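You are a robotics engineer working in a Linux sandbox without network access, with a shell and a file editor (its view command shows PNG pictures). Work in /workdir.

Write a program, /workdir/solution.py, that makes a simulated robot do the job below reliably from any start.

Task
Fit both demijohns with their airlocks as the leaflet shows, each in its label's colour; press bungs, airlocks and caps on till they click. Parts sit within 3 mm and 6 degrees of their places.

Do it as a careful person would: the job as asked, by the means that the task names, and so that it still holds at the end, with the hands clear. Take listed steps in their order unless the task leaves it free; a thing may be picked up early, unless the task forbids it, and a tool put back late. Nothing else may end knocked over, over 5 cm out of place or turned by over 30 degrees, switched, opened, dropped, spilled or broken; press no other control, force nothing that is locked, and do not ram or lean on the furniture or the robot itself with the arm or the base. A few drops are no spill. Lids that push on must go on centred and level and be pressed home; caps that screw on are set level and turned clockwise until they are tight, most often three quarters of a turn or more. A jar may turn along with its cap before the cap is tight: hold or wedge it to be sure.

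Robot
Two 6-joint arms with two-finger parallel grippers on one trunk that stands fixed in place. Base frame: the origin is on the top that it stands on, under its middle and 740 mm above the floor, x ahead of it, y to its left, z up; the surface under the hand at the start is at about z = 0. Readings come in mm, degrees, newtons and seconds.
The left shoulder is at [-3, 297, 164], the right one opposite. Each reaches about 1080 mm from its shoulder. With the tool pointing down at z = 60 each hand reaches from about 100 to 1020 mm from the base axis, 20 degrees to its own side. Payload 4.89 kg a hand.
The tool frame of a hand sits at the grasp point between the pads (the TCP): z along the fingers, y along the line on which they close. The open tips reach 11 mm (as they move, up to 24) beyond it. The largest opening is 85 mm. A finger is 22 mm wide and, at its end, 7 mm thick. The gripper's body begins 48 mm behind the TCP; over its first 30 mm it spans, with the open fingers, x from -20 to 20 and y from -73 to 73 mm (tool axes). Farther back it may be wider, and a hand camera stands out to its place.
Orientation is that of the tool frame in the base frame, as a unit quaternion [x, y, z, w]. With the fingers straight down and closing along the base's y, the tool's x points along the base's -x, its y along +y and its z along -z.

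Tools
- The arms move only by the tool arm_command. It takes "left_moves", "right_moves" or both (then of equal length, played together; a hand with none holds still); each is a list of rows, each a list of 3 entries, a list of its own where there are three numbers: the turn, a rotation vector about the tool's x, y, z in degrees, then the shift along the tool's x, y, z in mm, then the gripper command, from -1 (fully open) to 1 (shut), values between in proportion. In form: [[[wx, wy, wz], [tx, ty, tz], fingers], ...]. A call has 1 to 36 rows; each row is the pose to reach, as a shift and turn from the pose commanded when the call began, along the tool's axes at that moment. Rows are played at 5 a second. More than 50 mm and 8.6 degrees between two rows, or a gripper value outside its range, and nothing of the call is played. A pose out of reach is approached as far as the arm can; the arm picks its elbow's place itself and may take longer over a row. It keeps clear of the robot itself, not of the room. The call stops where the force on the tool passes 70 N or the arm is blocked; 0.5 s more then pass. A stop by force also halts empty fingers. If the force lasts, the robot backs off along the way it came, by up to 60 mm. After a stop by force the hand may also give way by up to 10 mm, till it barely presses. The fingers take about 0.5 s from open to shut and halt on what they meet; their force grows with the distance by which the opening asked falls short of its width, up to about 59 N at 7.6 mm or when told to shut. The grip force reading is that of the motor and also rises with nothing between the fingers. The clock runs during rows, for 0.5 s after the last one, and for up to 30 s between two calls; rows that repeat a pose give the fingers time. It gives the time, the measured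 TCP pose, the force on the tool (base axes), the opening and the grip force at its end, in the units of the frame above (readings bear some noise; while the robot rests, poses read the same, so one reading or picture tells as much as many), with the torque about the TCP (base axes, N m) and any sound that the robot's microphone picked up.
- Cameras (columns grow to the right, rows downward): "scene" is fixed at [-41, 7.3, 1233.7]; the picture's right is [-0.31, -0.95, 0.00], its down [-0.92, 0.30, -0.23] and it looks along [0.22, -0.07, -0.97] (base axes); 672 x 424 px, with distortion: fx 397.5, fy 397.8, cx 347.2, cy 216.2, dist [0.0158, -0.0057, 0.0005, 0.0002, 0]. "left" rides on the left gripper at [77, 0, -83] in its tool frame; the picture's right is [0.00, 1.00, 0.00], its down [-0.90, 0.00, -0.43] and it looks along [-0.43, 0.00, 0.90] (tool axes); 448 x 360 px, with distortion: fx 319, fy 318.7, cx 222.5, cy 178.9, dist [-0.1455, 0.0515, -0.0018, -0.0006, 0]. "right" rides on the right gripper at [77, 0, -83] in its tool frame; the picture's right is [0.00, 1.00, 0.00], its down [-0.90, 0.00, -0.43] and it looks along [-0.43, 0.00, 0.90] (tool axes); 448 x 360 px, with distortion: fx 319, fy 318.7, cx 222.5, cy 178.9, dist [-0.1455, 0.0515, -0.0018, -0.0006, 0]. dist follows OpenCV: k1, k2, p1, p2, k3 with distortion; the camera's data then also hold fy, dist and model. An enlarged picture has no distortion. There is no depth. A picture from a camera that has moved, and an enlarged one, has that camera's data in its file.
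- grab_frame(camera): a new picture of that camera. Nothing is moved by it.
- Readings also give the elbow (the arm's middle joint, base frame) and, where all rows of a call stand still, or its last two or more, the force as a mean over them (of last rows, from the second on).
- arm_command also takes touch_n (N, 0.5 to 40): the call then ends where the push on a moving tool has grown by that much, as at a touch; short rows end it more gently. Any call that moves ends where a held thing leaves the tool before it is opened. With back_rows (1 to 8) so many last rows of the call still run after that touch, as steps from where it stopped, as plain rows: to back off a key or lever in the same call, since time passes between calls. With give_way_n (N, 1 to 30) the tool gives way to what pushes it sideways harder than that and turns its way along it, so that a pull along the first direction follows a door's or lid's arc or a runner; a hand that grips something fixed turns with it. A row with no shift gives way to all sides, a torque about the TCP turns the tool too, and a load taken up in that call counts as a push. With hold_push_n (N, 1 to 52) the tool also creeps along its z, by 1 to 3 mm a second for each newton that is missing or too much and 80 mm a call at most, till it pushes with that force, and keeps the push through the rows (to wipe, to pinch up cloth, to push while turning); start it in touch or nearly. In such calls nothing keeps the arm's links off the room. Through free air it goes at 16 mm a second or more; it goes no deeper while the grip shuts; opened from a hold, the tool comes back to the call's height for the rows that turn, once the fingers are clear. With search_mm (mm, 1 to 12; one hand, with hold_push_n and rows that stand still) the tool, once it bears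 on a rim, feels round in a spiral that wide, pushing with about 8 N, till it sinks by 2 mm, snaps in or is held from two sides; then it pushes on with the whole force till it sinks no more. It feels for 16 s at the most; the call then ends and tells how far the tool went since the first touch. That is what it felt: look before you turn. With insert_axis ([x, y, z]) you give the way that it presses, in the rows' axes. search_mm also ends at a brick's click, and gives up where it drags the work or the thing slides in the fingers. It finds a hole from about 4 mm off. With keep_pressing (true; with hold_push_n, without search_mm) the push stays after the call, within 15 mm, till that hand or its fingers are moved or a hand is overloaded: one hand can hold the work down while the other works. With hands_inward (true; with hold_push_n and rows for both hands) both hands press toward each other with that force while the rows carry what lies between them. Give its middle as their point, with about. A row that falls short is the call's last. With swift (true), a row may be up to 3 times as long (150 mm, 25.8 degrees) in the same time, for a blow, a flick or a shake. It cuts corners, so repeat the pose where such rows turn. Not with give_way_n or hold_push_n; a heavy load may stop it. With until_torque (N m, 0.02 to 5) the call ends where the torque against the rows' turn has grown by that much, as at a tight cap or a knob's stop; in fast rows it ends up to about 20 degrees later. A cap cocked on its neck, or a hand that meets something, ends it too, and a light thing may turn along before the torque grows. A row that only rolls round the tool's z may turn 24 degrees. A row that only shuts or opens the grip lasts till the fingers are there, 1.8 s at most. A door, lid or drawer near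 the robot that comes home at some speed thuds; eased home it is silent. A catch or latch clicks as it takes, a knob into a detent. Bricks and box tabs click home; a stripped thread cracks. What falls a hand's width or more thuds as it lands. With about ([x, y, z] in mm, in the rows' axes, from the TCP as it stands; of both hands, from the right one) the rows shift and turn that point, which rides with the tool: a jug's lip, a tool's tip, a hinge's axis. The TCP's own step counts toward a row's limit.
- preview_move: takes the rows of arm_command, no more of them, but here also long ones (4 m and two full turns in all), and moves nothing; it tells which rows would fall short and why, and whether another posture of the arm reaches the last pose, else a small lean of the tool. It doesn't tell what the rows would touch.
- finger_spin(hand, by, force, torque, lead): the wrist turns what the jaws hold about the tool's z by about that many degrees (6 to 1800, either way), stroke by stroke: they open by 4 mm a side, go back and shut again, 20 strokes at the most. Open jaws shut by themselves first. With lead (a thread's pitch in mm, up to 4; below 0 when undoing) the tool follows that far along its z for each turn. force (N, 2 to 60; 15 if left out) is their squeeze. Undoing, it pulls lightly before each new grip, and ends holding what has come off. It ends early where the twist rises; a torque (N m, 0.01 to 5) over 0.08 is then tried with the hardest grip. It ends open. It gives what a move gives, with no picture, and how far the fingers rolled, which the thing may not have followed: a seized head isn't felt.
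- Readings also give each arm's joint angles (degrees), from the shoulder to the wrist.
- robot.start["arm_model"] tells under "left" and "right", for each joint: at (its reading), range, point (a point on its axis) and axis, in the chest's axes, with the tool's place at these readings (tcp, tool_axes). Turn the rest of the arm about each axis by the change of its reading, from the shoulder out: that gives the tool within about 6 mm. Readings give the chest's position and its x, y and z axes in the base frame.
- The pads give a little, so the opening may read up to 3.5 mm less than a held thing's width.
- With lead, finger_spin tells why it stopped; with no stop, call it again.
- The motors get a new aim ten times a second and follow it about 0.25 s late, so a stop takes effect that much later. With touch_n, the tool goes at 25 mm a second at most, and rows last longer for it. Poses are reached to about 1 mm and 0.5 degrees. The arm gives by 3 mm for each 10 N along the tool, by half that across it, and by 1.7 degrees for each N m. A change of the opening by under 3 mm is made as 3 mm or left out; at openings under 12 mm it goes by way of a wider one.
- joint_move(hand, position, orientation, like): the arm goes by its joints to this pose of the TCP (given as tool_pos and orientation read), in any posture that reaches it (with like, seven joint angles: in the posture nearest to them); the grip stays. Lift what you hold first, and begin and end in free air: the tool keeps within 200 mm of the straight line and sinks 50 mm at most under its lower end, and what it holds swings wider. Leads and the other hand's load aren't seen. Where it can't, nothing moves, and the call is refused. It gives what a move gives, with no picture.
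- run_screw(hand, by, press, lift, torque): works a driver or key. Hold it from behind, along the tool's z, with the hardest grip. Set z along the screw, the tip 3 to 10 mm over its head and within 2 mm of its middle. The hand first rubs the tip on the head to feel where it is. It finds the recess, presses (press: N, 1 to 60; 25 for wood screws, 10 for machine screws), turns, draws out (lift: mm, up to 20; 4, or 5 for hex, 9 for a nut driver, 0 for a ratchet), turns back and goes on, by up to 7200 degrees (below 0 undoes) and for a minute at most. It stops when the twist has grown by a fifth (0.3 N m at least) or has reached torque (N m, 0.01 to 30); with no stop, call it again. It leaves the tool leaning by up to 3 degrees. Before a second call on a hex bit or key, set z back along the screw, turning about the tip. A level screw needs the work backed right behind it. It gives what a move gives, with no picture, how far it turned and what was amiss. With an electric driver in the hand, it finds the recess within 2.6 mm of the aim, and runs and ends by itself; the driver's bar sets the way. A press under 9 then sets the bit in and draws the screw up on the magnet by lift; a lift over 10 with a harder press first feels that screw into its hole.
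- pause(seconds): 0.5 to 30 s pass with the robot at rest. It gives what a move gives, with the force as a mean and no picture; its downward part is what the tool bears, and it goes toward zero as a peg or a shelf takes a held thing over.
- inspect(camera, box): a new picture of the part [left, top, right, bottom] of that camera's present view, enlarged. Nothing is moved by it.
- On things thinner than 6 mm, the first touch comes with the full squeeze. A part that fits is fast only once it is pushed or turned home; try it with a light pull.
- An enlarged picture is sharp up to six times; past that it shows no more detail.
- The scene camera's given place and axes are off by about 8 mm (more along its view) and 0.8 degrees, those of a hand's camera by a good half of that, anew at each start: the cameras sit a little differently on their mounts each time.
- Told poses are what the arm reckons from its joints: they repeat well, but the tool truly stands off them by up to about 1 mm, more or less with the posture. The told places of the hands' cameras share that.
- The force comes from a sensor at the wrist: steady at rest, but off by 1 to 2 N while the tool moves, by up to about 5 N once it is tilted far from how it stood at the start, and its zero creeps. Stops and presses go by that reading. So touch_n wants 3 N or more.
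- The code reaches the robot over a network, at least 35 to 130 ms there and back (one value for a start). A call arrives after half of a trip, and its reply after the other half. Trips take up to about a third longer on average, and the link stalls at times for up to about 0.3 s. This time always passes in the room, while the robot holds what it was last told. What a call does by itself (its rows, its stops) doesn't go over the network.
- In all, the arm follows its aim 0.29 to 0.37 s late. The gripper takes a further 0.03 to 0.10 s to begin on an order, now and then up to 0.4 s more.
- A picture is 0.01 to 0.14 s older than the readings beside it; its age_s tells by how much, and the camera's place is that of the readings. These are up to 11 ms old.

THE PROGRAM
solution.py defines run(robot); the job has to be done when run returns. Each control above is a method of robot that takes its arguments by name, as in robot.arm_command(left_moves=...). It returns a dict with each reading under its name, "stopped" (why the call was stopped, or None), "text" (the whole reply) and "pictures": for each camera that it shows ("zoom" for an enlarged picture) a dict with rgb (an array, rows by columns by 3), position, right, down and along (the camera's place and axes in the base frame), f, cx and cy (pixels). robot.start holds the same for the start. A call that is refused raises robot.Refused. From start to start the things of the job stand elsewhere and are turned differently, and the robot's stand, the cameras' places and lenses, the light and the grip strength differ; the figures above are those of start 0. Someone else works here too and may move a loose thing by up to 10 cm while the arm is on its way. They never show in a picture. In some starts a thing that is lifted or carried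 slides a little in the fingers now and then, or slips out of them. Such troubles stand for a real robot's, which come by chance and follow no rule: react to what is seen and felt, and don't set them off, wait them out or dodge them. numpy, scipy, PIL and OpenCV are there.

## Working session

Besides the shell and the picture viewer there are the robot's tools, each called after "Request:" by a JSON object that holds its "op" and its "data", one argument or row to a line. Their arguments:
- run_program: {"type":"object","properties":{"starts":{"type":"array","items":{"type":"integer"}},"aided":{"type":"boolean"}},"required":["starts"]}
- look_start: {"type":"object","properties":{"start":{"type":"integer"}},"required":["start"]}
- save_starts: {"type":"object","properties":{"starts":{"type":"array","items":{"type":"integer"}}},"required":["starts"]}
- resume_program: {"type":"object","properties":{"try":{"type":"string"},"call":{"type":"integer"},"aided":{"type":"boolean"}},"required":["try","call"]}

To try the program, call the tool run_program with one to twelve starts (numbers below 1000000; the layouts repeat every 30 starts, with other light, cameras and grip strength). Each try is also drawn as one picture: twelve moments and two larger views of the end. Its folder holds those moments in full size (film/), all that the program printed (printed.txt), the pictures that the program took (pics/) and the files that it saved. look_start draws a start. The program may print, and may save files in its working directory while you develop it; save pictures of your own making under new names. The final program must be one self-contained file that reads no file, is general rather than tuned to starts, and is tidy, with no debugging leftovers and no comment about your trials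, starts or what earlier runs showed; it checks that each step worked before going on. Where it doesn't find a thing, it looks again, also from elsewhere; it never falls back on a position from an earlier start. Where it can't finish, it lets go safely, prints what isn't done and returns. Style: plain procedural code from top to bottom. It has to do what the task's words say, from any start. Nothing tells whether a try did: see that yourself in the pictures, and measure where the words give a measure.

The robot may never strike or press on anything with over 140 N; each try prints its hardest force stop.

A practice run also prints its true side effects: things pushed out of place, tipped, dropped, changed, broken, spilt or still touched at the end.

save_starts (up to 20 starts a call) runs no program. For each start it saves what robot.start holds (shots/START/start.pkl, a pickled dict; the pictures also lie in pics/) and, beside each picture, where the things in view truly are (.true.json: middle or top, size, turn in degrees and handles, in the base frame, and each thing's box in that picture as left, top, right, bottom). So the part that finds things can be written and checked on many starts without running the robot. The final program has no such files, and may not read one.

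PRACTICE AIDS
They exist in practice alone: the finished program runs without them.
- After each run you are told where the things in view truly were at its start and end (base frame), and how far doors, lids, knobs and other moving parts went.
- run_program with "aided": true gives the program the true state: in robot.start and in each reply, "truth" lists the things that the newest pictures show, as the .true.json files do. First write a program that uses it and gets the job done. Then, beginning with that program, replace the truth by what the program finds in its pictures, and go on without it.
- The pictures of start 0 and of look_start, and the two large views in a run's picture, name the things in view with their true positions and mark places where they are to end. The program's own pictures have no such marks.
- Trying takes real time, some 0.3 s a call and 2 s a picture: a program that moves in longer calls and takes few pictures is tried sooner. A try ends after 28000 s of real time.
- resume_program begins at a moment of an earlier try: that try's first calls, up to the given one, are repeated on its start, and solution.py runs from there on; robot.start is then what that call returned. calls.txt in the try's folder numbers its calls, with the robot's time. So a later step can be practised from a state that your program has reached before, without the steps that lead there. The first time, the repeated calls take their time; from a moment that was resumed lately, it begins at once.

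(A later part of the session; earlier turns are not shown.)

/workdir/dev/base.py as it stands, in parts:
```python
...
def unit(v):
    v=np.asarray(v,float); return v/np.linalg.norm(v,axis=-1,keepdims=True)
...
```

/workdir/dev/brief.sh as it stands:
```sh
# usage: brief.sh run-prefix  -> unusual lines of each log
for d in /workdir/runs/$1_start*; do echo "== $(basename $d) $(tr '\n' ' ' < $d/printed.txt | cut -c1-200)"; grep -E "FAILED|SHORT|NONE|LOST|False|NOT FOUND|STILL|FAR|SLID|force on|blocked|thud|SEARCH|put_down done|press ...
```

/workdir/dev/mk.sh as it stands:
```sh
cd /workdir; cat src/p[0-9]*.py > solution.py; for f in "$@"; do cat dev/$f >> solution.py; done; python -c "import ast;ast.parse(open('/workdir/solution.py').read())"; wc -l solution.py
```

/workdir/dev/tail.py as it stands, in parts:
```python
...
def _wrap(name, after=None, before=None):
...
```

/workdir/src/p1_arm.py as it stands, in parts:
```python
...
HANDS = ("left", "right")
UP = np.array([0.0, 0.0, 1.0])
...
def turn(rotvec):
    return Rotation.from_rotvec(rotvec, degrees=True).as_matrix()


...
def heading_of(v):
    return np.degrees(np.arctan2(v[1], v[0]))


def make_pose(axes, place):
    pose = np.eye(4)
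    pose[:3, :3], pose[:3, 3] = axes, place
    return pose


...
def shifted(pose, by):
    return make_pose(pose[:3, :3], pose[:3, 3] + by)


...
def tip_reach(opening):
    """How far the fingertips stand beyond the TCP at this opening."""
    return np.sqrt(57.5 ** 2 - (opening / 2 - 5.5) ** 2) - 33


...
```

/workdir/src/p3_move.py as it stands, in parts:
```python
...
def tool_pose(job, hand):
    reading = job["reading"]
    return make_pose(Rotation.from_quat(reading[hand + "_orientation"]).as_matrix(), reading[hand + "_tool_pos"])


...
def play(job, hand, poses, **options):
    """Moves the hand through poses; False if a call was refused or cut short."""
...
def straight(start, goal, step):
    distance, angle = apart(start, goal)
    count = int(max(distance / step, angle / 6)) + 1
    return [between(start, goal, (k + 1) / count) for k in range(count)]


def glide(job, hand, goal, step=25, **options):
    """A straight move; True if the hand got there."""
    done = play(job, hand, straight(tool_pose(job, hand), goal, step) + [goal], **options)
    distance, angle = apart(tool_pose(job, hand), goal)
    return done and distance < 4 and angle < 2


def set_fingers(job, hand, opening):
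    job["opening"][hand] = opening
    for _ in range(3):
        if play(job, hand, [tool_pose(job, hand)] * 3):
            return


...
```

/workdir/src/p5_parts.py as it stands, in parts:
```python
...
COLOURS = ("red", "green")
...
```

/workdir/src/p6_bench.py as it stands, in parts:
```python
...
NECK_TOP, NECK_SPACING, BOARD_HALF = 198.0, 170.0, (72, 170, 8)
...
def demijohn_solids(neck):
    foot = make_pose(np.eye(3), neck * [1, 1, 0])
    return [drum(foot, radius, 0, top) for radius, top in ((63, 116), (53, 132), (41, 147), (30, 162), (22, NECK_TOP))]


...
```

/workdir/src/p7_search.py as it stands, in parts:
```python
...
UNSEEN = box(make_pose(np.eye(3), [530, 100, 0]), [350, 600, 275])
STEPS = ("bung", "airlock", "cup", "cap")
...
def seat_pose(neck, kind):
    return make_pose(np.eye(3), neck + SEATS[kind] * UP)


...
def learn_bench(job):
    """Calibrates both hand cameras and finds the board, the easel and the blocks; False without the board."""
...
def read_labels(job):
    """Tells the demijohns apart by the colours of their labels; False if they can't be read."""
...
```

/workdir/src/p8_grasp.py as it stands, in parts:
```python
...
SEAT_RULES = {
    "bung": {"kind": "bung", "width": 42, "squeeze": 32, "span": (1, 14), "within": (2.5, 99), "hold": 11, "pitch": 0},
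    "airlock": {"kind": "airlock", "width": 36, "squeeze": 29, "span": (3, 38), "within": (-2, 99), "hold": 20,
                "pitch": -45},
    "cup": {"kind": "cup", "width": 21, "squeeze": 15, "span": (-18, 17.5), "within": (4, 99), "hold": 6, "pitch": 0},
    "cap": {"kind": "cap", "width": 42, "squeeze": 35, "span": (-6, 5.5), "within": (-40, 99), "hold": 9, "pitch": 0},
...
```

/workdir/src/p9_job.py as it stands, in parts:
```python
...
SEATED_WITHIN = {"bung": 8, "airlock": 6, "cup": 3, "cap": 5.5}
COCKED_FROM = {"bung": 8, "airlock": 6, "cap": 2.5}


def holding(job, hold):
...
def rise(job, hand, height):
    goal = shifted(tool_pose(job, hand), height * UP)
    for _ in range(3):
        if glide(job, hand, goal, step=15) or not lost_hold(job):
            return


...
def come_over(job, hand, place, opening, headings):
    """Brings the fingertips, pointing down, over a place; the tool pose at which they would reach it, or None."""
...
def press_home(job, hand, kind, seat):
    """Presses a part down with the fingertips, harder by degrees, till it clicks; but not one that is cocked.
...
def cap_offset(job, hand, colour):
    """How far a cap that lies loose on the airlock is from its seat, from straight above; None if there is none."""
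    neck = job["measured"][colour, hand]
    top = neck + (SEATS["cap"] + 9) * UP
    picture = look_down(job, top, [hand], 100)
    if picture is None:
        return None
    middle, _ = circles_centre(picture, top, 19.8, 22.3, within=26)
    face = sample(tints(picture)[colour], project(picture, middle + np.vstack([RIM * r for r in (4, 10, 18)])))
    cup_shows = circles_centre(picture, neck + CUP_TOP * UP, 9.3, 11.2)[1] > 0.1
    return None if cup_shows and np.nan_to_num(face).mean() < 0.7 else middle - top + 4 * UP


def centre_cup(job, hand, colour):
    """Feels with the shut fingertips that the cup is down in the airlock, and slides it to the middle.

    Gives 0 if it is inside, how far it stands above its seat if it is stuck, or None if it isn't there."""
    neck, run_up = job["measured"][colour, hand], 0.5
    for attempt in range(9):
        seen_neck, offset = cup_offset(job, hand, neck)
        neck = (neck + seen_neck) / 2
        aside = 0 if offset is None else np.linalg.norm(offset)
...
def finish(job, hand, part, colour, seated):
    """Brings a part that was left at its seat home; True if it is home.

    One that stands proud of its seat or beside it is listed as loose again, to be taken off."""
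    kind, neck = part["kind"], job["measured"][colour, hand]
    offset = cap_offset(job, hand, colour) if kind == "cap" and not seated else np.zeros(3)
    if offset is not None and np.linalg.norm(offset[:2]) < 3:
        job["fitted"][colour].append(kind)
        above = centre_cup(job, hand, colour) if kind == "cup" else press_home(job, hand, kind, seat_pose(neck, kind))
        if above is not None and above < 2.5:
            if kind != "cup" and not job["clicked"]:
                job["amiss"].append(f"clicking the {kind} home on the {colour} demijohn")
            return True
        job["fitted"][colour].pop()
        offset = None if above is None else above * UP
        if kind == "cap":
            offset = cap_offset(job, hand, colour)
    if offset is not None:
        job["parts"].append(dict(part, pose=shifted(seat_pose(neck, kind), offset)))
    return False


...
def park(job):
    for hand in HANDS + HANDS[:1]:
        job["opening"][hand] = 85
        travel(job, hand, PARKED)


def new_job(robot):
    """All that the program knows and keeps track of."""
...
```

Request:
{"op": "run_program", "data": {
  "starts": [1,6,9,10,11,12],
  "aided": true
}}

```text
start 1: the program ran to its end; ended at 1244 s after 578 calls; force stops 0; side effects: sr red lock on the floor; picture: runs/057_start1/film.png
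truly, at the start (base frame, mm): bubble cup middle [216.0, 82.0, 18.0], turned 16.0 degrees; bubble cup middle [227.0, -29.0, 18.0], turned 83.0 degrees; red bung middle [426.0, 292.0, 15.0], turned -123.0 degrees; red airlock middle [307.0, -411.0, 18.0], turned 153.0 degrees; red airlock cap middle [207.0, -178.0, 6.0], turned -140.0 degrees; green bung middle [422.0, 190.0, 15.0], turned -153.0 degrees; green airlock middle [398.0, -244.0, 39.0], turned -117.0 degrees; green airlock cap middle [108.0, -197.0, 6.0], turned -59.0 degrees; airlock leaflet middle [621.0, 203.0, 133.0], turned -96.0 degrees; bung block middle [310.0, 190.0, 10.0], turned -90.0 degrees; airlock block middle [310.0, -330.0, 14.0], turned -90.0 degrees
truly, at the end (base frame, mm): bubble cup middle [319.0, -155.0, 241.0], turned 15.0 degrees; red bung middle [320.0, 14.0, 197.0], turned -161.0 degrees; red airlock cap middle [323.0, 16.0, 218.0], turned 27.0 degrees; green bung middle [320.0, -155.0, 197.0], turned 161.0 degrees; green airlock middle [320.0, -155.0, 229.0], turned -109.0 degrees; green airlock cap middle [320.0, -155.0, 266.0], turned -48.0 degrees
Not done: cap on the red demijohn
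calls 573 pics 204 cpu 106 clock 1244.3 MB 565

start 6: the program ran to its end; ended at 1128 s after 509 calls; force stops 0; side effects: none; picture: runs/057_start6/film.png
truly, at the start (base frame, mm): bubble cup middle [221.0, 90.0, 18.0], turned -120.0 degrees; bubble cup middle [284.0, 300.0, 18.0], turned -71.0 degrees; red bung middle [294.0, 368.0, 15.0], turned 158.0 degrees; red airlock middle [128.0, -67.0, 18.0], turned 25.0 degrees; red airlock cap middle [446.0, -394.0, 6.0], turned -40.0 degrees; green bung middle [118.0, 167.0, 15.0], turned -139.0 degrees; green airlock middle [190.0, -160.0, 18.0], turned 4.0 degrees; green airlock cap middle [295.0, -419.0, 6.0], turned -104.0 degrees; airlock leaflet middle [632.0, 348.0, 133.0], turned -73.0 degrees; bung block middle [310.0, 190.0, 10.0], turned -90.0 degrees; airlock block middle [310.0, -330.0, 14.0], turned -90.0 degrees
truly, at the end (base frame, mm): bubble cup middle [321.0, -155.0, 241.0], turned -123.0 degrees; red bung middle [500.0, -297.0, 15.0], turned 84.0 degrees; red airlock middle [500.0, -297.0, 47.0], turned 88.0 degrees; red airlock cap middle [498.0, -299.0, 88.0], turned -138.0 degrees; green bung middle [320.0, -155.0, 197.0], turned -165.0 degrees; green airlock middle [320.0, -155.0, 229.0], turned -74.0 degrees; green airlock cap middle [320.0, -155.0, 266.0], turned 54.0 degrees
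Not done: cap on the red demijohn
calls 505 pics 182 cpu 91 clock 1127.4 MB 592

start 9: the program ran to its end; ended at 895 s after 411 calls; force stops 0; side effects: none; picture: runs/057_start9/film.png
truly, at the start (base frame, mm): bubble cup middle [243.0, 220.0, 18.0], turned 107.0 degrees; bubble cup middle [336.0, 480.0, 18.0], turned -161.0 degrees; red bung middle [143.0, 213.0, 15.0], turned 37.0 degrees; red airlock middle [291.0, -334.0, 18.0], turned -11.0 degrees; red airlock cap middle [490.0, -236.0, 6.0], turned 12.0 degrees; green bung middle [435.0, 352.0, 15.0], turned 59.0 degrees; green airlock middle [450.0, -176.0, 18.0], turned -178.0 degrees; green airlock cap middle [72.0, -184.0, 6.0], turned 136.0 degrees; airlock leaflet middle [615.0, 384.0, 133.0], turned -101.0 degrees; airlock block middle [310.0, -230.0, 14.0], turned -90.0 degrees
truly, at the end (base frame, mm): bubble cup middle [320.0, 114.0, 241.0], turned 90.0 degrees; bubble cup middle [321.0, -56.0, 241.0], turned 125.0 degrees; red bung middle [320.0, 115.0, 197.0], turned 66.0 degrees; red airlock middle [320.0, 115.0, 229.0], turned -126.0 degrees; red airlock cap middle [320.0, 115.0, 266.0], turned -58.0 degrees; green bung middle [320.0, -55.0, 197.0], turned 1.0 degrees; green airlock middle [320.0, -55.0, 229.0], turned -132.0 degrees; green airlock cap middle [320.0, -55.0, 266.0], turned 155.0 degrees; airlock leaflet middle [615.0, 384.0, 133.0], turned -101.0 degrees
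Both demijohns are fitted.
calls 406 pics 121 cpu 51 clock 894.9 MB 556

start 10: the program ran to its end; ended at 894 s after 425 calls; force stops 0; side effects: none; picture: runs/057_start10/film.png
truly, at the start (base frame, mm): bubble cup middle [210.0, 110.0, 18.0], turned -74.0 degrees; bubble cup middle [167.0, 278.0, 18.0], turned -49.0 degrees; red bung middle [288.0, 313.0, 15.0], turned -63.0 degrees; red airlock cap middle [502.0, -120.0, 6.0], turned 60.0 degrees; green bung middle [466.0, 4.0, 15.0], turned -101.0 degrees; green airlock middle [199.0, -216.0, 18.0], turned 12.0 degrees; green airlock cap middle [438.0, -329.0, 6.0], turned -165.0 degrees; airlock leaflet middle [565.0, 365.0, 133.0], turned -102.0 degrees; airlock block middle [310.0, -330.0, 14.0], turned -90.0 degrees; bung block middle [310.0, 190.0, 10.0], turned -90.0 degrees
truly, at the end (base frame, mm): bubble cup middle [320.0, 16.0, 241.0], turned -92.0 degrees; bubble cup middle [321.0, -154.0, 241.0], turned 130.0 degrees; red bung middle [320.0, 15.0, 197.0], turned -105.0 degrees; red airlock middle [320.0, 15.0, 229.0], turned -103.0 degrees; red airlock cap middle [320.0, 15.0, 266.0], turned -7.0 degrees; green bung middle [320.0, -155.0, 197.0], turned -116.0 degrees; green airlock middle [320.0, -155.0, 229.0], turned -48.0 degrees; green airlock cap middle [320.0, -155.0, 266.0], turned -139.0 degrees; airlock leaflet middle [565.0, 365.0, 133.0], turned -102.0 degrees
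Both demijohns are fitted.
calls 420 pics 130 cpu 58 clock 893.6 MB 623

start 11: the program ran to its end; ended at 803 s after 358 calls; force stops 0; side effects: none; picture: runs/057_start11/film.png
truly, at the start (base frame, mm): bubble cup middle [209.0, 169.0, 18.0], turned 125.0 degrees; bubble cup middle [202.0, 278.0, 18.0], turned -149.0 degrees; red bung middle [186.0, 102.0, 15.0], turned 116.0 degrees; red airlock middle [193.0, -41.0, 18.0], turned 108.0 degrees; red airlock cap middle [144.0, -203.0, 6.0], turned -106.0 degrees; green bung middle [384.0, 339.0, 15.0], turned 131.0 degrees; green airlock middle [315.0, -507.0, 18.0], turned 38.0 degrees; green airlock cap middle [432.0, -197.0, 6.0], turned -150.0 degrees; airlock block middle [310.0, -330.0, 14.0], turned -90.0 degrees
truly, at the end (base frame, mm): bubble cup middle [319.0, 15.0, 241.0], turned 111.0 degrees; bubble cup middle [320.0, -154.0, 241.0], turned 55.0 degrees; red bung middle [320.0, 15.0, 197.0], turned 91.0 degrees; red airlock middle [320.0, 15.0, 229.0], turned -107.0 degrees; red airlock cap middle [320.0, 15.0, 266.0], turned 171.0 degrees; green bung middle [320.0, -155.0, 197.0], turned 70.0 degrees; green airlock middle [320.0, -155.0, 229.0], turned -150.0 degrees; green airlock cap middle [320.0, -155.0, 266.0], turned 135.0 degrees; airlock leaflet middle [568.0, 378.0, 133.0], turned -92.0 degrees
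Both demijohns are fitted.
calls 354 pics 105 cpu 51 clock 803.0 MB 735

start 12: the program ran to its end; ended at 928 s after 413 calls; force stops 0; side effects: none; picture: runs/057_start12/film.png
truly, at the start (base frame, mm): bubble cup middle [167.0, 150.0, 18.0], turned 2.0 degrees; bubble cup middle [140.0, 215.0, 18.0], turned -16.0 degrees; red bung middle [315.0, 450.0, 15.0], turned -178.0 degrees; red airlock middle [357.0, -411.0, 18.0], turned -20.0 degrees; red airlock cap middle [565.0, -293.0, 6.0], turned -153.0 degrees; green bung middle [227.0, 197.0, 16.0], turned 149.0 degrees; green airlock middle [97.0, -265.0, 18.0], turned -72.0 degrees; green airlock cap middle [446.0, -245.0, 6.0], turned 151.0 degrees; airlock leaflet middle [521.0, 356.0, 133.0], turned -83.0 degrees; airlock block middle [310.0, -230.0, 14.0], turned -90.0 degrees; bung block middle [310.0, 290.0, 10.0], turned -90.0 degrees
truly, at the end (base frame, mm): bubble cup middle [320.0, 115.0, 241.0], turned 0.0 degrees; bubble cup middle [321.0, -55.0, 241.0], turned -147.0 degrees; red bung middle [320.0, 115.0, 197.0], turned 106.0 degrees; red airlock middle [320.0, 115.0, 229.0], turned -124.0 degrees; red airlock cap middle [320.0, 115.0, 266.0], turned -126.0 degrees; green bung middle [320.0, -55.0, 197.0], turned 132.0 degrees; green airlock middle [320.0, -55.0, 229.0], turned 31.0 degrees; green airlock cap middle [320.0, -55.0, 266.0], turned 96.0 degrees; airlock leaflet middle [521.0, 356.0, 133.0], turned -83.0 degrees
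Both demijohns are fitted.
calls 408 pics 121 cpu 52 clock 928.3 MB 498
```

```bash
cd /workdir && f() { sed -E 's/ +/ /g; s/\[ /[/g; s/ cpu [0-9.]+//' | cut -c1-150; }; for s in 1 6; do echo "== $s"; grep -vE "mouth|circles_centre|cup_offset|still_there" runs/057_start$s/log.txt | grep -m1 -B13 -A5 "pop" | f; done; echo; for s in 1 6 9 10 11 12; do echo "== $s"; grep -E "FORCED RESULT|press_home|SEARCH|pop" runs/057_start$s/log.txt | awk '/FORCED|SEARCH/{f=1} f' | f | cut -c1-70 | sed -E 's/^\[[0-9.]+\] //; s/FORCED RESULT True//; s/array//' | cut -c1-36 | tr '\n' '|'; echo; done
```

```text
== 1
[515.6] set_fingers GRIP 35 w 41.6 gf 27.6 #212
[515.6] has_slid ok gain 0.00 [2.8 -0. 19.5] pitch -14.8 w 41.6 tilt 0 err [-0.4 -0.2 0. ] Ttilt 0 #213
[518.5] FORCED OFFSET [2.3 3.4 0. ]
[518.5] has_slid ok gain 0.00 [2.8 -0. 19.5] pitch -14.8 w 41.6 tilt 0 err [0. -0. 0.6] Ttilt 1 #215
[523.0] has_slid ok gain 0.00 [2.8 -0. 19.5] pitch -14.8 w 41.6 tilt 0 err [0.2 -0.8 0. ] Ttilt 0 #217
[529.6] lower above 7.9 w 41.6 F [0.4, 0.1, 0.4] #220
[532.9] FORCED RESULT True [(array([1.5, 2.2, 5. ]), 3)]
[539.3] lower above 4.8 w 19.5 F [0.3, -0.4, 1.2] #225
[541.0] press_home 4.776357408133947 #226
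[544.1] cap_offset CAPLOOK [1.8 2.5 4. ] #228
[544.1] choose_plan right w42 cost 1.0 direct True grip [0. 0. 18.5] pitch 0.0 open 62 lean 0 park -35.0 #228
[556.1] set_fingers GRIP 35 w 40.8 gf 27.5 #233
[556.1] has_slid ok gain 0.00 [0.3 0. 19.7] pitch 0.0 w 40.8 tilt 0 err [0.4 0.2 -1. ] Ttilt 4 #234
[558.9] !! call 235 ['heard: pop, thud, thud']
[558.9] put_down > 
[558.9] has_slid ok gain 0.00 [0.3 0. 19.7] pitch 0.0 w 40.8 tilt 0 err [0.3 -0.2 -1. ] Ttilt 5 #236
[562.7] !! call 237 ['heard: thud, thud, thud']
[562.7] has_slid ok gain 0.00 [0.3 0. 19.7] pitch 0.0 w 40.8 tilt 0 err [0.1 -0.3 -0.8] Ttilt 5 #238
[571.0] lower above 0.3 w 40.8 F [0.2, -0.5, 0.5] #241
== 6
[520.5] set_fingers GRIP 35 w 41.3 gf 36.1 #225
[520.5] has_slid ok gain 0.00 [0.2 -0. 18.5] pitch 0.0 w 41.3 tilt 0 err [0.7 -0.3 -0. ] Ttilt 0 #226
[523.3] FORCED OFFSET [4.2 -2.8 0. ]
[523.3] has_slid ok gain 0.00 [0.2 -0. 18.5] pitch 0.0 w 41.3 tilt 0 err [0.8 -0.9 -0.5] Ttilt 0 #228
[527.4] has_slid ok gain 0.00 [0.2 -0. 18.5] pitch 0.0 w 41.3 tilt 0 err [1.6 -0.3 -0.6] Ttilt 0 #230
[534.0] lower above 7.7 w 41.3 F [-0.1, -0.1, 0.5] #233
[537.4] FORCED RESULT True [(array([-1.2, -4. , 4. ]), 5)]
[543.5] lower above 5.2 w 20.4 F [0.4, -0.3, 1.7] #238
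[545.2] press_home 5.176357408133924 #239
[547.6] cap_offset CAPLOOK [0.1 -3.3 4. ] #241
[547.6] choose_plan right w42 cost 0.9 direct True grip [0. 0. 18.5] pitch 0.0 open 62 lean 0 park -35.0 #241
[559.6] set_fingers GRIP 35 w 41.3 gf 35.3 #246
[559.6] has_slid ok gain 0.00 [0.2 0. 18.2] pitch -0.2 w 41.3 tilt 0 err [0.6 0.3 0. ] Ttilt 5 #247
[562.4] !! call 248 ['heard: pop']
[562.4] put_down > 
[562.4] has_slid ok gain 0.00 [0.2 0. 18.2] pitch -0.2 w 41.3 tilt 1 err [0.9 0.5 -0.5] Ttilt 5 #249
[566.2] has_slid ok gain 0.00 [0.2 0. 18.2] pitch -0.2 w 41.3 tilt 0 err [0.9 -0.3 0.2] Ttilt 5 #251
[568.7] follow SHORT [0.2 0.1 52.1] [-0.4, 0.1, 1.1] #252
[569.8] lower above 82.0 w 40.8 F [0.4, -0.7, 0.8] #253

== 1
SEARCH [0.8 -1.4 -18.7] it sank and |press_home -0.8682688324517471 #143|SEARCH [-0.9 -2.9 -6.9] |press_home -0.9682688324517699 #167| [(([1.5, 2.2, 5. ]), 3)]|press_home 4.776357408133947 #226|!! call 235 ['heard: pop, thud, thud| [(([2.5, 1.2, -48. ]), 0)]|press_home None #277| [(([-4.7, -1.8, 3. ]), 17)]|press_home 7.476357408133936 #468| [(([-4.7, 3.2, 4. ]), 20)]|press_home 7.976357408133936 #519|press_home -1.0236425918660643 #572|
== 6
SEARCH [-0.2 -1. -10.4] it sank and |press_home -0.280431452799661 #85|SEARCH [-0.2 -1. -9.5] it sank and b|press_home -0.08043145279964392 #127|press_home -0.36826883245174713 #152|SEARCH [-0.2 -0.3 -17.7] it sank and|press_home -0.46826883245176987 #178| [(([-1.2, -4. , 4. ]), 5)]|press_home 5.176357408133924 #239|!! call 248 ['heard: pop']| [(([1.7, 2.4, 3. ]), 16)]|press_home 7.776357408133947 #450| [(([1.7, -0.6, 3. ]), 13)]|press_home -0.5236425918660643 #504|
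== 9
SEARCH [-1.6 -0.5 -19.4] |press_home -0.6682688324517585 #136|SEARCH [-1.1 -1.3 -14.6] it sank and|press_home -0.36826883245174713 #163| [(([2.1, -2.8, 3. ]), 13)]|press_home 6.476357408133936 #225| [(([-0.9, -2.8, 3. ]), 11)]|press_home -0.723642591866053 #278| [(([2.2, 4.1, 4. ]), 17)]|press_home 8.576357408133902 #298| [(([1.2, -2.9, 4. ]), 11)]|press_home 5.776357408133947 #351|press_home -0.3236425918660757 #405|
== 10
SEARCH [0.4 -0.8 -9.4] it sank and b|press_home -1.080431452799644 #85|press_home -1.4804314527996496 #108|SEARCH [0.7 0.4 -15.6] |press_home -0.6682688324517585 #158|press_home -0.7682688324517244 #182| [(([3.5, 0.1, 4. ]), 16)]|press_home 6.476357408133936 #241| [(([-3.5, -1.9, 3. ]), 14)]|press_home 5.676357408133924 #292|press_home -1.3236425918660757 #346| [(([3. , -0.8, 3. ]), 14)]|press_home 6.176357408133924 #366| [(([0. , -0.8, 1. ]), 0)]|press_home -0.42364259186609843 #419|
== 11
SEARCH [0.1 -0.7 -10.1] it sank and |press_home -0.08043145279964392 #87|SEARCH [0.6 -1.2 -9.5] it sank and b|press_home -0.280431452799661 #113|SEARCH [1. -1.7 -19.3] it sank and b|press_home -0.36826883245174713 #140|SEARCH [-2. 0.5 -16.2] it sank and b|press_home -0.46826883245176987 #164| [(([0. , -1.2, 1. ]), 0)]|press_home -0.3236425918660757 #228| [(([-0.9, -6.6, 4. ]), 19)]|press_home 8.676357408133924 #247| [(([2.1, -4.6, 3. ]), 17)]|press_home 7.776357408133947 #298|SEARCH [-2.3 -0.3 -4.9] it sank and |press_home -0.3236425918660757 #353|
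== 12
SEARCH [0. -2.1 -10.9] it sank and b|press_home 0.21956854720033903 #87|SEARCH [1.5 -1.6 -10.8] it sank and |press_home 0.31956854720036176 #115|SEARCH [-1.5 0. -15.2] it sank and b|press_home -0.46826883245176987 #142|SEARCH [-0.4 -0.4 -14.8] |press_home -0.8682688324517471 #167| [(([4.2, 1.1, 4. ]), 18)]|press_home 7.876357408133913 #230| [(([5.2, -2.9, 3. ]), 21)]|press_home 8.476357408133936 #281|press_home -0.42364259186609843 #335| [(([-3.6, -1.8, 4. ]), 16)]|press_home 7.776357408133947 #354| [(([0.4, -0.8, 1. ]), 0)]|press_home -0.3236425918660757 #407|
```

```bash
cd /workdir && grep -n "def tip_reach" -A4 src/*.py && python3 - <<'E'
p='src/p9_job.py'
s=open(p).read()
s=s.replace('''def centre_cup(job, hand, colour):''','''def centre_cap(job, hand, seat, offset):
    """Brings a cap that rides on the airlock's rim to the middle, by closing the fingers loosely round it."""
    width = SEAT_RULES["cap"]["width"]
    place = seat[:3, 3] + (tip_reach(width) - tip_reach(75) - 3) * UP
    tool = come_over(job, hand, place, 75, heading_of(offset) + np.array([90, -90, 75, -75, 105, -105]))
    if tool is None:
        return
    if glide(job, hand, tool, touch_n=5):
        for opening in (width + 9, width + 4, width, width + 16):
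            set_fingers(job, hand, opening)
    rise(job, hand, 60)


def press_cap(job, hand, colour, seated):
    """Presses a cap home, centring it if it rides on the rim; how far it then is from its seat, or None if gone."""
    seat = seat_pose(job["measured"][colour, hand], "cap")
    for attempt in range(3):
        if attempt or not seated:
            offset = cap_offset(job, hand, colour)
            if offset is None or np.linalg.norm(offset[:2]) > 13:
                return offset
            centre_cap(job, hand, seat, offset)
        above = press_home(job, hand, "cap", seat)
        if above is not None and above < 2.5:
            return above * UP
    return cap_offset(job, hand, colour)


def centre_cup(job, hand, colour):''')
a=s.index('''    offset = cap_offset(job, hand, colour) if kind == "cap" and not seated'''); b=s.index('''    if offset is not None:
        job["parts"].append(dict(part''')
s=s[:a]+'''    job["fitted"][colour].append(kind)
    if kind == "cap":
        offset = press_cap(job, hand, colour, seated)
    else:
        above = centre_cup(job, hand, colour) if kind == "cup" else press_home(job, hand, kind, seat_pose(neck, kind))
        offset = None if above is None else above * UP
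    if offset is not None and offset[2] < 2.5:
        if kind != "cup" and not job["clicked"]:
            job["amiss"].append(f"clicking the {kind} home on the {colour} demijohn")
        return True
    job["fitted"][colour].pop()
'''+s[b:]
open(p,'w').write(s)
E
cat > dev/res2.py <<'E'

_wrap("set_fingers", lambda r, job, hand, o: f"NUDGE {o} w {job['reading'][hand + '_grip_width']} F {job['reading'][hand + '_contact_force']}" if o in (51, 46, 42) else None)
def _run(robot):
    robot.start["pictures"] = {h: robot.grab_frame(camera=h)["pictures"][h] for h in HANDS}
    job = new_job(robot)
    hand = min(HANDS, key=lambda h: tool_pose(job, h)[2, 3])
    neck = np.r_[tool_pose(job, hand)[:2, 3], NECK_TOP]
    rise(job, hand, 100)
    job["tall"] = demijohn_solids(neck)
    park(job)
    job["tall"] = [UNSEEN]
    learn_bench(job); read_labels(job)
    colour = min(COLOURS, key=lambda c: np.linalg.norm(job["necks"][c] - neck))
    job["necks"][colour] = job["measured"][colour, hand] = neck
    job["fitted"] = {c: list(STEPS[:3]) for c in COLOURS}
    print(hand, colour, neck, finish(job, hand, {"kind": "cap", "colour": colour}, colour, False), job["amiss"])
    park(job)
E
awk 'length>120' src/*.py; sh dev/mk.sh tail.py res2.py; for r in 057_start1:4.8 057_start6:5.2 056_start1:3.5 056_start6:4.2 056_start9:3.8; do d=${r%:*}; t=$(grep "lower above ${r#*:} w [12]" runs/$d/log.txt | head -1); echo "$d $t"; c=$(echo "$t" | sed -E 's/^\[ *([0-9.]+)\].*/\1/'); grep -B2 -A1 " $c s" runs/$d/calls.txt | tr '\n' ';'; echo; done
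```

```text
src/p1_arm.py:141:def tip_reach(opening):
src/p1_arm.py-142-    """How far the fingertips stand beyond the TCP at this opening."""
src/p1_arm.py-143-    return np.sqrt(57.5 ** 2 - (opening / 2 - 5.5) ** 2) - 33
src/p1_arm.py-144-
src/p1_arm.py-145-
2093 solution.py
057_start1 [ 539.3]    lower above 4.8 w 19.5 F [0.3, -0.4, 1.2] #225 cpu 0.0
224 534.9 s arm_command;225 537.5 s arm_command;226 539.3 s arm_command;227 541.0 s arm_command;
057_start6 [ 543.5]    lower above 5.2 w 20.4 F [0.4, -0.3, 1.7] #238 cpu 0.0
237 539.0 s arm_command;238 541.7 s arm_command;239 543.5 s arm_command;240 545.2 s arm_command;
056_start1 [ 716.0]    lower above 3.5 w 19.5 F [-2.7, -1.4, 10.7] #311 cpu 0.0
312 711.3 s arm_command;313 714.0 s arm_command;314 716.0 s arm_command;315 718.0 s arm_command;
056_start6 [ 786.8]    lower above 4.2 w 19.9 F [-0.1, 0.0, 3.0] #352 cpu 0.0
353 782.2 s arm_command;354 784.9 s arm_command;355 786.8 s arm_command;356 788.6 s arm_command;
056_start9 [ 561.9]    lower above 3.8 w 20.4 F [0.5, 0.4, 2.3] #238 cpu 0.0
237 557.1 s arm_command;238 560.0 s arm_command;239 561.9 s arm_command;240 563.8 s arm_command;
```

Request:
{"op": "resume_program", "data": {
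  "try": "057_start1",
  "call": 227,
  "aided": true
}}

```text
start 1: the program ran to its end; ended at 665 s after 60 calls; force stops 0; side effects: none; picture: runs/058_start1/film.png
truly, at the start (base frame, mm): bubble cup middle [216.0, 82.0, 18.0], turned 16.0 degrees; bubble cup middle [227.0, -29.0, 18.0], turned 83.0 degrees; red bung middle [426.0, 292.0, 15.0], turned -123.0 degrees; red airlock middle [307.0, -411.0, 18.0], turned 153.0 degrees; red airlock cap middle [207.0, -178.0, 6.0], turned -140.0 degrees; green bung middle [422.0, 190.0, 15.0], turned -153.0 degrees; green airlock middle [398.0, -244.0, 39.0], turned -117.0 degrees; green airlock cap middle [108.0, -197.0, 6.0], turned -59.0 degrees; airlock leaflet middle [621.0, 203.0, 133.0], turned -96.0 degrees; bung block middle [310.0, 190.0, 10.0], turned -90.0 degrees; airlock block middle [310.0, -330.0, 14.0], turned -90.0 degrees
truly, at the end (base frame, mm): bubble cup middle [319.0, -155.0, 241.0], turned 15.0 degrees; bubble cup middle [321.0, 15.0, 241.0], turned 74.0 degrees; red bung middle [320.0, 15.0, 197.0], turned -161.0 degrees; red airlock middle [320.0, 15.0, 229.0], turned -31.0 degrees; red airlock cap middle [320.0, 15.0, 266.0], turned -59.0 degrees; green bung middle [320.0, -155.0, 197.0], turned 161.0 degrees; green airlock middle [320.0, -155.0, 229.0], turned -109.0 degrees; green airlock cap middle [108.0, -197.0, 6.0], turned -59.0 degrees
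right red [319.9  14.4 198. ] True []
calls 57 pics 14 cpu 10 clock 665.0 MB 537
```

Request:
{"op": "resume_program", "data": {
  "try": "057_start6",
  "call": 240,
  "aided": true
}}

```text
start 6: the program ran to its end; ended at 693 s after 72 calls; force stops 0; side effects: none; picture: runs/059_start6/film.png
truly, at the start (base frame, mm): bubble cup middle [221.0, 90.0, 18.0], turned -120.0 degrees; bubble cup middle [284.0, 300.0, 18.0], turned -71.0 degrees; red bung middle [294.0, 368.0, 15.0], turned 158.0 degrees; red airlock middle [128.0, -67.0, 18.0], turned 25.0 degrees; red airlock cap middle [446.0, -394.0, 6.0], turned -40.0 degrees; green bung middle [118.0, 167.0, 15.0], turned -139.0 degrees; green airlock middle [190.0, -160.0, 18.0], turned 4.0 degrees; green airlock cap middle [295.0, -419.0, 6.0], turned -104.0 degrees; airlock leaflet middle [632.0, 348.0, 133.0], turned -73.0 degrees; bung block middle [310.0, 190.0, 10.0], turned -90.0 degrees; airlock block middle [310.0, -330.0, 14.0], turned -90.0 degrees
truly, at the end (base frame, mm): bubble cup middle [320.0, 16.0, 241.0], turned -133.0 degrees; bubble cup middle [321.0, -155.0, 241.0], turned -123.0 degrees; red bung middle [320.0, 15.0, 197.0], turned 129.0 degrees; red airlock middle [320.0, 15.0, 229.0], turned 134.0 degrees; red airlock cap middle [320.0, 12.0, 270.0], turned -92.0 degrees; green bung middle [320.0, -155.0, 197.0], turned -165.0 degrees; green airlock middle [320.0, -155.0, 229.0], turned -74.0 degrees; green airlock cap middle [295.0, -419.0, 6.0], turned -104.0 degrees
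right red [321.1  15.5 198. ] False []
calls 69 pics 16 cpu 10 clock 693.0 MB 576
```

```bash
cd /workdir && f() { sed -E 's/ +/ /g; s/\[ /[/g; s/ cpu [0-9.]+//' | cut -c1-130; }; for r in 058_start1 059_start6; do echo "== $r"; grep -E "NUDGE|CAPLOOK|lower|press_home|!!" runs/$r/log.txt | f; done
```

```text
== 058_start1
[608.6] cap_offset CAPLOOK [2.5 2. 4. ] #29
[616.1] set_fingers NUDGE 51 w 50.7 F [0.2, -0.4, 0.6] #32
[617.6] set_fingers NUDGE 46 w 46.3 F [2.0, 0.3, 3.2] #33
[619.1] set_fingers NUDGE 42 w 42.4 F [0.2, 0.1, 0.5] #34
[628.3] lower above 6.9 w 20.3 F [0.3, 0.6, 1.5] #39
[630.0] press_home 6.876357408133913 #40
[632.1] cap_offset CAPLOOK [1.9 -2.7 4. ] #42
[641.1] set_fingers NUDGE 51 w 51.2 F [-0.2, -0.1, 0.5] #45
[642.6] set_fingers NUDGE 46 w 46.3 F [-0.2, -0.1, 0.7] #46
[643.9] set_fingers NUDGE 42 w 42.4 F [-0.1, -0.3, 0.6] #47
[653.5] lower above 0.8 w 20.3 F [0.3, -0.2, 1.8] #52
[659.1] !! call 55 ['heard: snap']
[660.8] press_home -1.123642591866087 #56
== 059_start6
[612.8] cap_offset CAPLOOK [0.3 -3.9 4. ] #29
[621.8] set_fingers NUDGE 51 w 51.1 F [0.2, 0.4, 0.5] #32
[623.3] set_fingers NUDGE 46 w 46.3 F [-0.3, -2.2, 1.1] #33
[624.8] set_fingers NUDGE 42 w 43.2 F [-0.9, -5.8, 1.3] #34
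[635.0] lower above 5.1 w 19.7 F [-0.2, 0.0, 1.3] #39
[636.7] press_home 5.076357408133902 #40
[639.0] cap_offset CAPLOOK [0.5 -2.6 4. ] #42
[646.6] set_fingers NUDGE 51 w 50.9 F [-0.1, -0.2, 0.4] #45
[648.1] set_fingers NUDGE 46 w 46.1 F [-0.1, -2.9, 1.1] #46
[649.4] set_fingers NUDGE 42 w 42.7 F [-2.1, -8.9, 1.5] #47
[659.7] lower above 5.2 w 19.9 F [0.0, -0.4, 1.8] #52
[661.4] press_home 5.176357408133924 #53
[663.9] cap_offset CAPLOOK [0.8 -2.8 4. ] #55
[671.6] set_fingers NUDGE 51 w 50.9 F [0.1, -0.1, 0.9] #58
[673.1] set_fingers NUDGE 46 w 46.1 F [0.5, -3.1, 0.5] #59
[674.4] set_fingers NUDGE 42 w 42.5 F [-0.1, -7.2, 1.4] #60
[684.2] lower above 5.3 w 19.9 F [0.0, 0.5, 1.5] #65
[686.1] press_home 5.276357408133947 #66
[688.6] cap_offset CAPLOOK [0.7 -2.7 4. ] #68
```

```bash
cd /workdir && python3 - <<'E'
p='src/p9_job.py'
s=open(p).read()
s=s.replace('''        for opening in (width + 9, width + 4, width, width + 16):
            set_fingers(job, hand, opening)
''','''        for opening in (width + 9, width + 2, SEAT_RULES["cap"]["squeeze"]):
            set_fingers(job, hand, opening)
        play(job, hand, [tool @ make_pose(turn([0, 0, angle]), [0, 0, 0]) for angle in TWIST])
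        set_fingers(job, hand, width + 16)
''')
s=s.replace('''COCKED_FROM = {"bung": 8, "airlock": 6, "cap": 2.5}
''','''COCKED_FROM = {"bung": 8, "airlock": 6, "cap": 2.5}
TWIST = 15 * np.sin(np.radians(np.arange(20, 361, 20)))
''')
open(p,'w').write(s)
E
sed -i 's/if o in (51, 46, 42)/if o in (51, 44, 35)/' dev/res2.py
cat >> dev/res2.py <<'E'
_wrap("play", lambda r, job, hand, poses, **k: f"TWIST {r} w {job['reading'][hand + '_grip_width']} F {job['reading'][hand + '_contact_force']} T {job['reading'][hand + '_wrist_torque']}" if len(poses) == 18 and job["opening"][hand] == 35 else None)
E
sh dev/mk.sh tail.py res2.py
```

```text
2097 solution.py
```

Request:
{"op": "resume_program", "data": {
  "try": "057_start6",
  "call": 240,
  "aided": true
}}

```text
start 6: the program ran to its end; ended at 699 s after 75 calls; force stops 0; side effects: none; picture: runs/060_start6/film.png
truly, at the start (base frame, mm): bubble cup middle [221.0, 90.0, 18.0], turned -120.0 degrees; bubble cup middle [284.0, 300.0, 18.0], turned -71.0 degrees; red bung middle [294.0, 368.0, 15.0], turned 158.0 degrees; red airlock middle [128.0, -67.0, 18.0], turned 25.0 degrees; red airlock cap middle [446.0, -394.0, 6.0], turned -40.0 degrees; green bung middle [118.0, 167.0, 15.0], turned -139.0 degrees; green airlock middle [190.0, -160.0, 18.0], turned 4.0 degrees; green airlock cap middle [295.0, -419.0, 6.0], turned -104.0 degrees; airlock leaflet middle [632.0, 348.0, 133.0], turned -73.0 degrees; bung block middle [310.0, 190.0, 10.0], turned -90.0 degrees; airlock block middle [310.0, -330.0, 14.0], turned -90.0 degrees
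truly, at the end (base frame, mm): bubble cup middle [321.0, 16.0, 241.0], turned -138.0 degrees; bubble cup middle [321.0, -155.0, 241.0], turned -123.0 degrees; red bung middle [320.0, 15.0, 197.0], turned 129.0 degrees; red airlock middle [320.0, 15.0, 229.0], turned 129.0 degrees; red airlock cap middle [320.0, 12.0, 270.0], turned -97.0 degrees; green bung middle [320.0, -155.0, 197.0], turned -165.0 degrees; green airlock middle [320.0, -155.0, 229.0], turned -74.0 degrees; green airlock cap middle [295.0, -419.0, 6.0], turned -104.0 degrees
right red [321.1  15.5 198. ] False []
calls 72 pics 16 cpu 10 clock 698.7 MB 550
```

```bash
cd /workdir && cat > dev/nud.sh <<'E'
for r in /workdir/runs/$1_start*; do echo "== $(basename $r)"; grep -E "NUDGE (44|35)|TWIST|CAPLOOK|lower|!!|FORCED RESULT|VERDICT" $r/log.txt | sed -E 's/ +/ /g; s/\[ /[/g; s/ cpu [0-9.]+//' | cut -c1-130; done
E
sh dev/nud.sh 060
```

```text
== 060_start6
[612.6] cap_offset CAPLOOK [0.2 -3.7 4. ] #29
[623.3] set_fingers NUDGE 44 w 44.9 F [-0.7, -3.9, 1.2] #33
[624.8] set_fingers NUDGE 35 w 41.3 F [-1.8, -7.8, 1.6] #34
[626.4] !! call 35 stopped in row 3 (right hand): the held thing left the tool; the commanded pose is now the measured one []
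[626.4] play TWIST False w 41.5 F [-0.2, -0.8, 0.6] T [-0.08, 0.05, -0.07] #35
[635.7] lower above 4.9 w 19.7 F [0.2, 0.4, 1.8] #40
[639.5] cap_offset CAPLOOK [0.4 -2.3 4. ] #43
[648.5] set_fingers NUDGE 44 w 44.9 F [-0.3, -3.2, 1.1] #47
[650.7] set_fingers NUDGE 35 w 42.0 F [-0.9, -10.6, 1.5] #48
[653.4] !! call 49 stopped in row 9 (right hand): the held thing left the tool; the commanded pose is now the measured one []
[653.4] play TWIST False w 41.5 F [-1.4, -0.8, 0.8] T [-0.04, -0.01, 0.09] #49
[662.8] lower above 5.2 w 19.7 F [0.0, 0.5, 2.2] #54
[667.2] cap_offset CAPLOOK [0.4 -3.4 4. ] #57
[676.8] set_fingers NUDGE 44 w 44.9 F [-1.3, -5.0, 1.1] #61
[678.9] set_fingers NUDGE 35 w 41.5 F [-2.0, -10.8, 2.0] #62
[680.7] !! call 63 stopped in row 4 (right hand): the held thing left the tool; the commanded pose is now the measured one []
[680.7] play TWIST False w 41.3 F [-0.1, -1.8, 0.8] T [0.0, 0.02, -0.06] #63
[690.0] lower above 5.1 w 20.4 F [-0.3, 0.2, 1.4] #68
[694.3] cap_offset CAPLOOK [0.2 -2.8 4. ] #71
[698.7] VERDICT ['red cap OFF 5.0 tilt 5', 'green cap OFF 371.4 tilt 0']
```

```bash
cd /workdir && python3 - <<'E'
p='src/p9_job.py'
s=open(p).read()
s=s.replace('''        for opening in (width + 9, width + 2, SEAT_RULES["cap"]["squeeze"]):
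            set_fingers(job, hand, opening)
        play(job, hand, [tool @ make_pose(turn([0, 0, angle]), [0, 0, 0]) for angle in TWIST])
        set_fingers(job, hand, width + 16)
''','''        for opening in (width + 9, width + 4, width):
            set_fingers(job, hand, opening)
        beyond = shifted(tool, -overshoot * unit(offset * [1, 1, 0]))
        play(job, hand, straight(tool, beyond, 0.7) + [beyond] * 2 + [tool] * 2)
        set_fingers(job, hand, width + 16)
''')
s=s.replace('''TWIST = 15 * np.sin(np.radians(np.arange(20, 361, 20)))
''','')
s=s.replace('def centre_cap(job, hand, seat, offset):','def centre_cap(job, hand, seat, offset, overshoot):')
s=s.replace('centre_cap(job, hand, seat, offset)\n','centre_cap(job, hand, seat, offset, 0.5 + 1.5 * attempt)\n')
open(p,'w').write(s)
E
sed -i 's/if o in (51, 44, 35)/if o in (42,)/; s/len(poses) == 18 and job\["opening"\]\[hand\] == 35/len(poses) > 3 and job["opening"][hand] == 42/' dev/res2.py; sed -i 's/(44|35)/42/' dev/nud.sh
sh dev/mk.sh tail.py res2.py
```

```text
2097 solution.py
```

Request:
{"op": "resume_program", "data": {
  "try": "057_start6",
  "call": 240,
  "aided": true
}}

```text
start 6: the program ran to its end; ended at 700 s after 75 calls; force stops 0; side effects: none; picture: runs/061_start6/film.png
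truly, at the start (base frame, mm): bubble cup middle [221.0, 90.0, 18.0], turned -120.0 degrees; bubble cup middle [284.0, 300.0, 18.0], turned -71.0 degrees; red bung middle [294.0, 368.0, 15.0], turned 158.0 degrees; red airlock middle [128.0, -67.0, 18.0], turned 25.0 degrees; red airlock cap middle [446.0, -394.0, 6.0], turned -40.0 degrees; green bung middle [118.0, 167.0, 15.0], turned -139.0 degrees; green airlock middle [190.0, -160.0, 18.0], turned 4.0 degrees; green airlock cap middle [295.0, -419.0, 6.0], turned -104.0 degrees; airlock leaflet middle [632.0, 348.0, 133.0], turned -73.0 degrees; bung block middle [310.0, 190.0, 10.0], turned -90.0 degrees; airlock block middle [310.0, -330.0, 14.0], turned -90.0 degrees
truly, at the end (base frame, mm): bubble cup middle [320.0, 16.0, 241.0], turned -133.0 degrees; bubble cup middle [321.0, -155.0, 241.0], turned -123.0 degrees; red bung middle [320.0, 15.0, 197.0], turned 129.0 degrees; red airlock middle [320.0, 15.0, 229.0], turned 134.0 degrees; red airlock cap middle [320.0, 12.0, 270.0], turned -92.0 degrees; green bung middle [320.0, -155.0, 197.0], turned -165.0 degrees; green airlock middle [320.0, -155.0, 229.0], turned -74.0 degrees; green airlock cap middle [295.0, -419.0, 6.0], turned -104.0 degrees
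right red [321.1  15.5 198. ] False []
calls 72 pics 16 cpu 9 clock 699.8 MB 550
```

```bash
cd /workdir && sh dev/nud.sh 061
```

```text
== 061_start6
[613.6] cap_offset CAPLOOK [0.2 -3.8 4. ] #29
[625.4] set_fingers NUDGE 42 w 43.2 F [-1.6, -5.3, 0.7] #34
[627.1] play TWIST True w 43.7 F [-3.8, -12.7, 2.4] T [-0.35, 0.14, -0.09] #35
[637.3] lower above 5.3 w 19.7 F [-0.2, -0.4, 1.7] #40
[641.3] cap_offset CAPLOOK [0.5 -2.8 4. ] #43
[651.9] set_fingers NUDGE 42 w 42.7 F [-0.5, -8.0, 2.2] #48
[654.0] play TWIST True w 43.2 F [-0.9, -14.4, 2.6] T [-0.38, 0.04, -0.02] #49
[664.1] lower above 5.0 w 20.4 F [-0.2, 0.5, 1.9] #54
[668.0] cap_offset CAPLOOK [0.1 -2.5 4. ] #57
[678.1] set_fingers NUDGE 42 w 42.7 F [2.2, -7.3, 0.8] #62
[680.8] play TWIST True w 43.2 F [3.3, -13.2, -0.3] T [-0.32, 0.01, -0.05] #63
[691.0] lower above 5.2 w 19.9 F [-0.1, -0.2, 1.6] #68
[695.5] cap_offset CAPLOOK [0.6 -2.8 4. ] #71
[699.8] VERDICT ['red cap OFF 5.0 tilt 5', 'green cap OFF 371.4 tilt 0']
```

```bash
cd /workdir && python3 - <<'E'
p='src/p9_job.py'
s=open(p).read()
s=s.replace('''        for opening in (width + 9, width + 4, width):
            set_fingers(job, hand, opening)
        beyond = shifted(tool, -overshoot * unit(offset * [1, 1, 0]))
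        play(job, hand, straight(tool, beyond, 0.7) + [beyond] * 2 + [tool] * 2)
        set_fingers(job, hand, width + 16)
''','''        for opening in (width + 9, width + 4, width, width + 16):
            set_fingers(job, hand, opening)
''')
s=s.replace('def centre_cap(job, hand, seat, offset, overshoot):','def centre_cap(job, hand, seat, offset):')
a=s.index('def press_cap'); b=s.index('def centre_cup')
s=s[:a]+'''def press_cap(job, hand, colour, seated):
    """Presses a cap home, centring it if it rides on the rim; how far it then is from its seat, or None if gone."""
    seat = seat_pose(job["measured"][colour, hand], "cap")
    for attempt in range(4):
        if attempt or not seated:
            offset = cap_offset(job, hand, colour)
            if offset is None or np.linalg.norm(offset[:2]) > 13:
                return offset
            centre_cap(job, hand, seat, offset)
        above = press_home(job, hand, "cap", seat)
        if above is not None and above < 2.5:
            break
    return None if above is None else above * UP


'''+s[b:]
s=s.replace('else middle - top + 4 * UP','else middle - top + 7 * UP')
s=s.replace('''COCKED_FROM = {"bung": 8, "airlock": 6, "cap": 2.5}
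''','''COCKED_FROM = {"bung": 8, "airlock": 6, "cap": 2.5}
LOOSE_FROM = {"bung": 2.5, "airlock": 2.5, "cup": 2.5, "cap": 6}
''')
s=s.replace('if offset is not None and offset[2] < 2.5:','if offset is not None and offset[2] < LOOSE_FROM[kind]:')
s=s.replace('''    """Brings a part that was left at its seat home; True if it is home.

    One that stands proud of its seat or beside it is listed as loose again, to be taken off."""''','''    """Brings a part that was left at its seat home; True if it stays there.

    One that stands proud of its seat or beside it is listed as loose again, to be taken off. A cap that is wedged
    part way down is only reported: lifting it would pull the airlock out."""''')
open(p,'w').write(s)
E
awk 'length>120' src/*.py; sed -n '/^def cap_offset/,/^def centre_cup/p;/^def finish/,/^def fit/p' src/p9_job.py; sh dev/mk.sh tail.py stress3.py
```

```text
def cap_offset(job, hand, colour):
    """How far a cap that lies loose on the airlock is from its seat, from straight above; None if there is none."""
    neck = job["measured"][colour, hand]
    top = neck + (SEATS["cap"] + 9) * UP
    picture = look_down(job, top, [hand], 100)
    if picture is None:
        return None
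    middle, _ = circles_centre(picture, top, 19.8, 22.3, within=26)
    face = sample(tints(picture)[colour], project(picture, middle + np.vstack([RIM * r for r in (4, 10, 18)])))
    cup_shows = circles_centre(picture, neck + CUP_TOP * UP, 9.3, 11.2)[1] > 0.1
    return None if cup_shows and np.nan_to_num(face).mean() < 0.7 else middle - top + 7 * UP


def centre_cap(job, hand, seat, offset):
    """Brings a cap that rides on the airlock's rim to the middle, by closing the fingers loosely round it."""
    width = SEAT_RULES["cap"]["width"]
    place = seat[:3, 3] + (tip_reach(width) - tip_reach(75) - 3) * UP
    tool = come_over(job, hand, place, 75, heading_of(offset) + np.array([90, -90, 75, -75, 105, -105]))
    if tool is None:
        return
    if glide(job, hand, tool, touch_n=5):
        for opening in (width + 9, width + 4, width, width + 16):
            set_fingers(job, hand, opening)
    rise(job, hand, 60)


def press_cap(job, hand, colour, seated):
    """Presses a cap home, centring it if it rides on the rim; how far it then is from its seat, or None if gone."""
    seat = seat_pose(job["measured"][colour, hand], "cap")
    for attempt in range(4):
        if attempt or not seated:
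            offset = cap_offset(job, hand, colour)
            if offset is None or np.linalg.norm(offset[:2]) > 13:
                return offset
            centre_cap(job, hand, seat, offset)
        above = press_home(job, hand, "cap", seat)
        if above is not None and above < 2.5:
            break
    return None if above is None else above * UP


def centre_cup(job, hand, colour):
def finish(job, hand, part, colour, seated):
    """Brings a part that was left at its seat home; True if it stays there.

    One that stands proud of its seat or beside it is listed as loose again, to be taken off. A cap that is wedged
    part way down is only reported: lifting it would pull the airlock out."""
    kind, neck = part["kind"], job["measured"][colour, hand]
    job["fitted"][colour].append(kind)
    if kind == "cap":
        offset = press_cap(job, hand, colour, seated)
    else:
        above = centre_cup(job, hand, colour) if kind == "cup" else press_home(job, hand, kind, seat_pose(neck, kind))
        offset = None if above is None else above * UP
    if offset is not None and offset[2] < LOOSE_FROM[kind]:
        if kind != "cup" and not job["clicked"]:
            job["amiss"].append(f"clicking the {kind} home on the {colour} demijohn")
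        return True
    job["fitted"][colour].pop()
    if offset is not None:
        job["parts"].append(dict(part, pose=shifted(seat_pose(neck, kind), offset)))
    return False


def fit(job, kind, colour):
2096 solution.py
```

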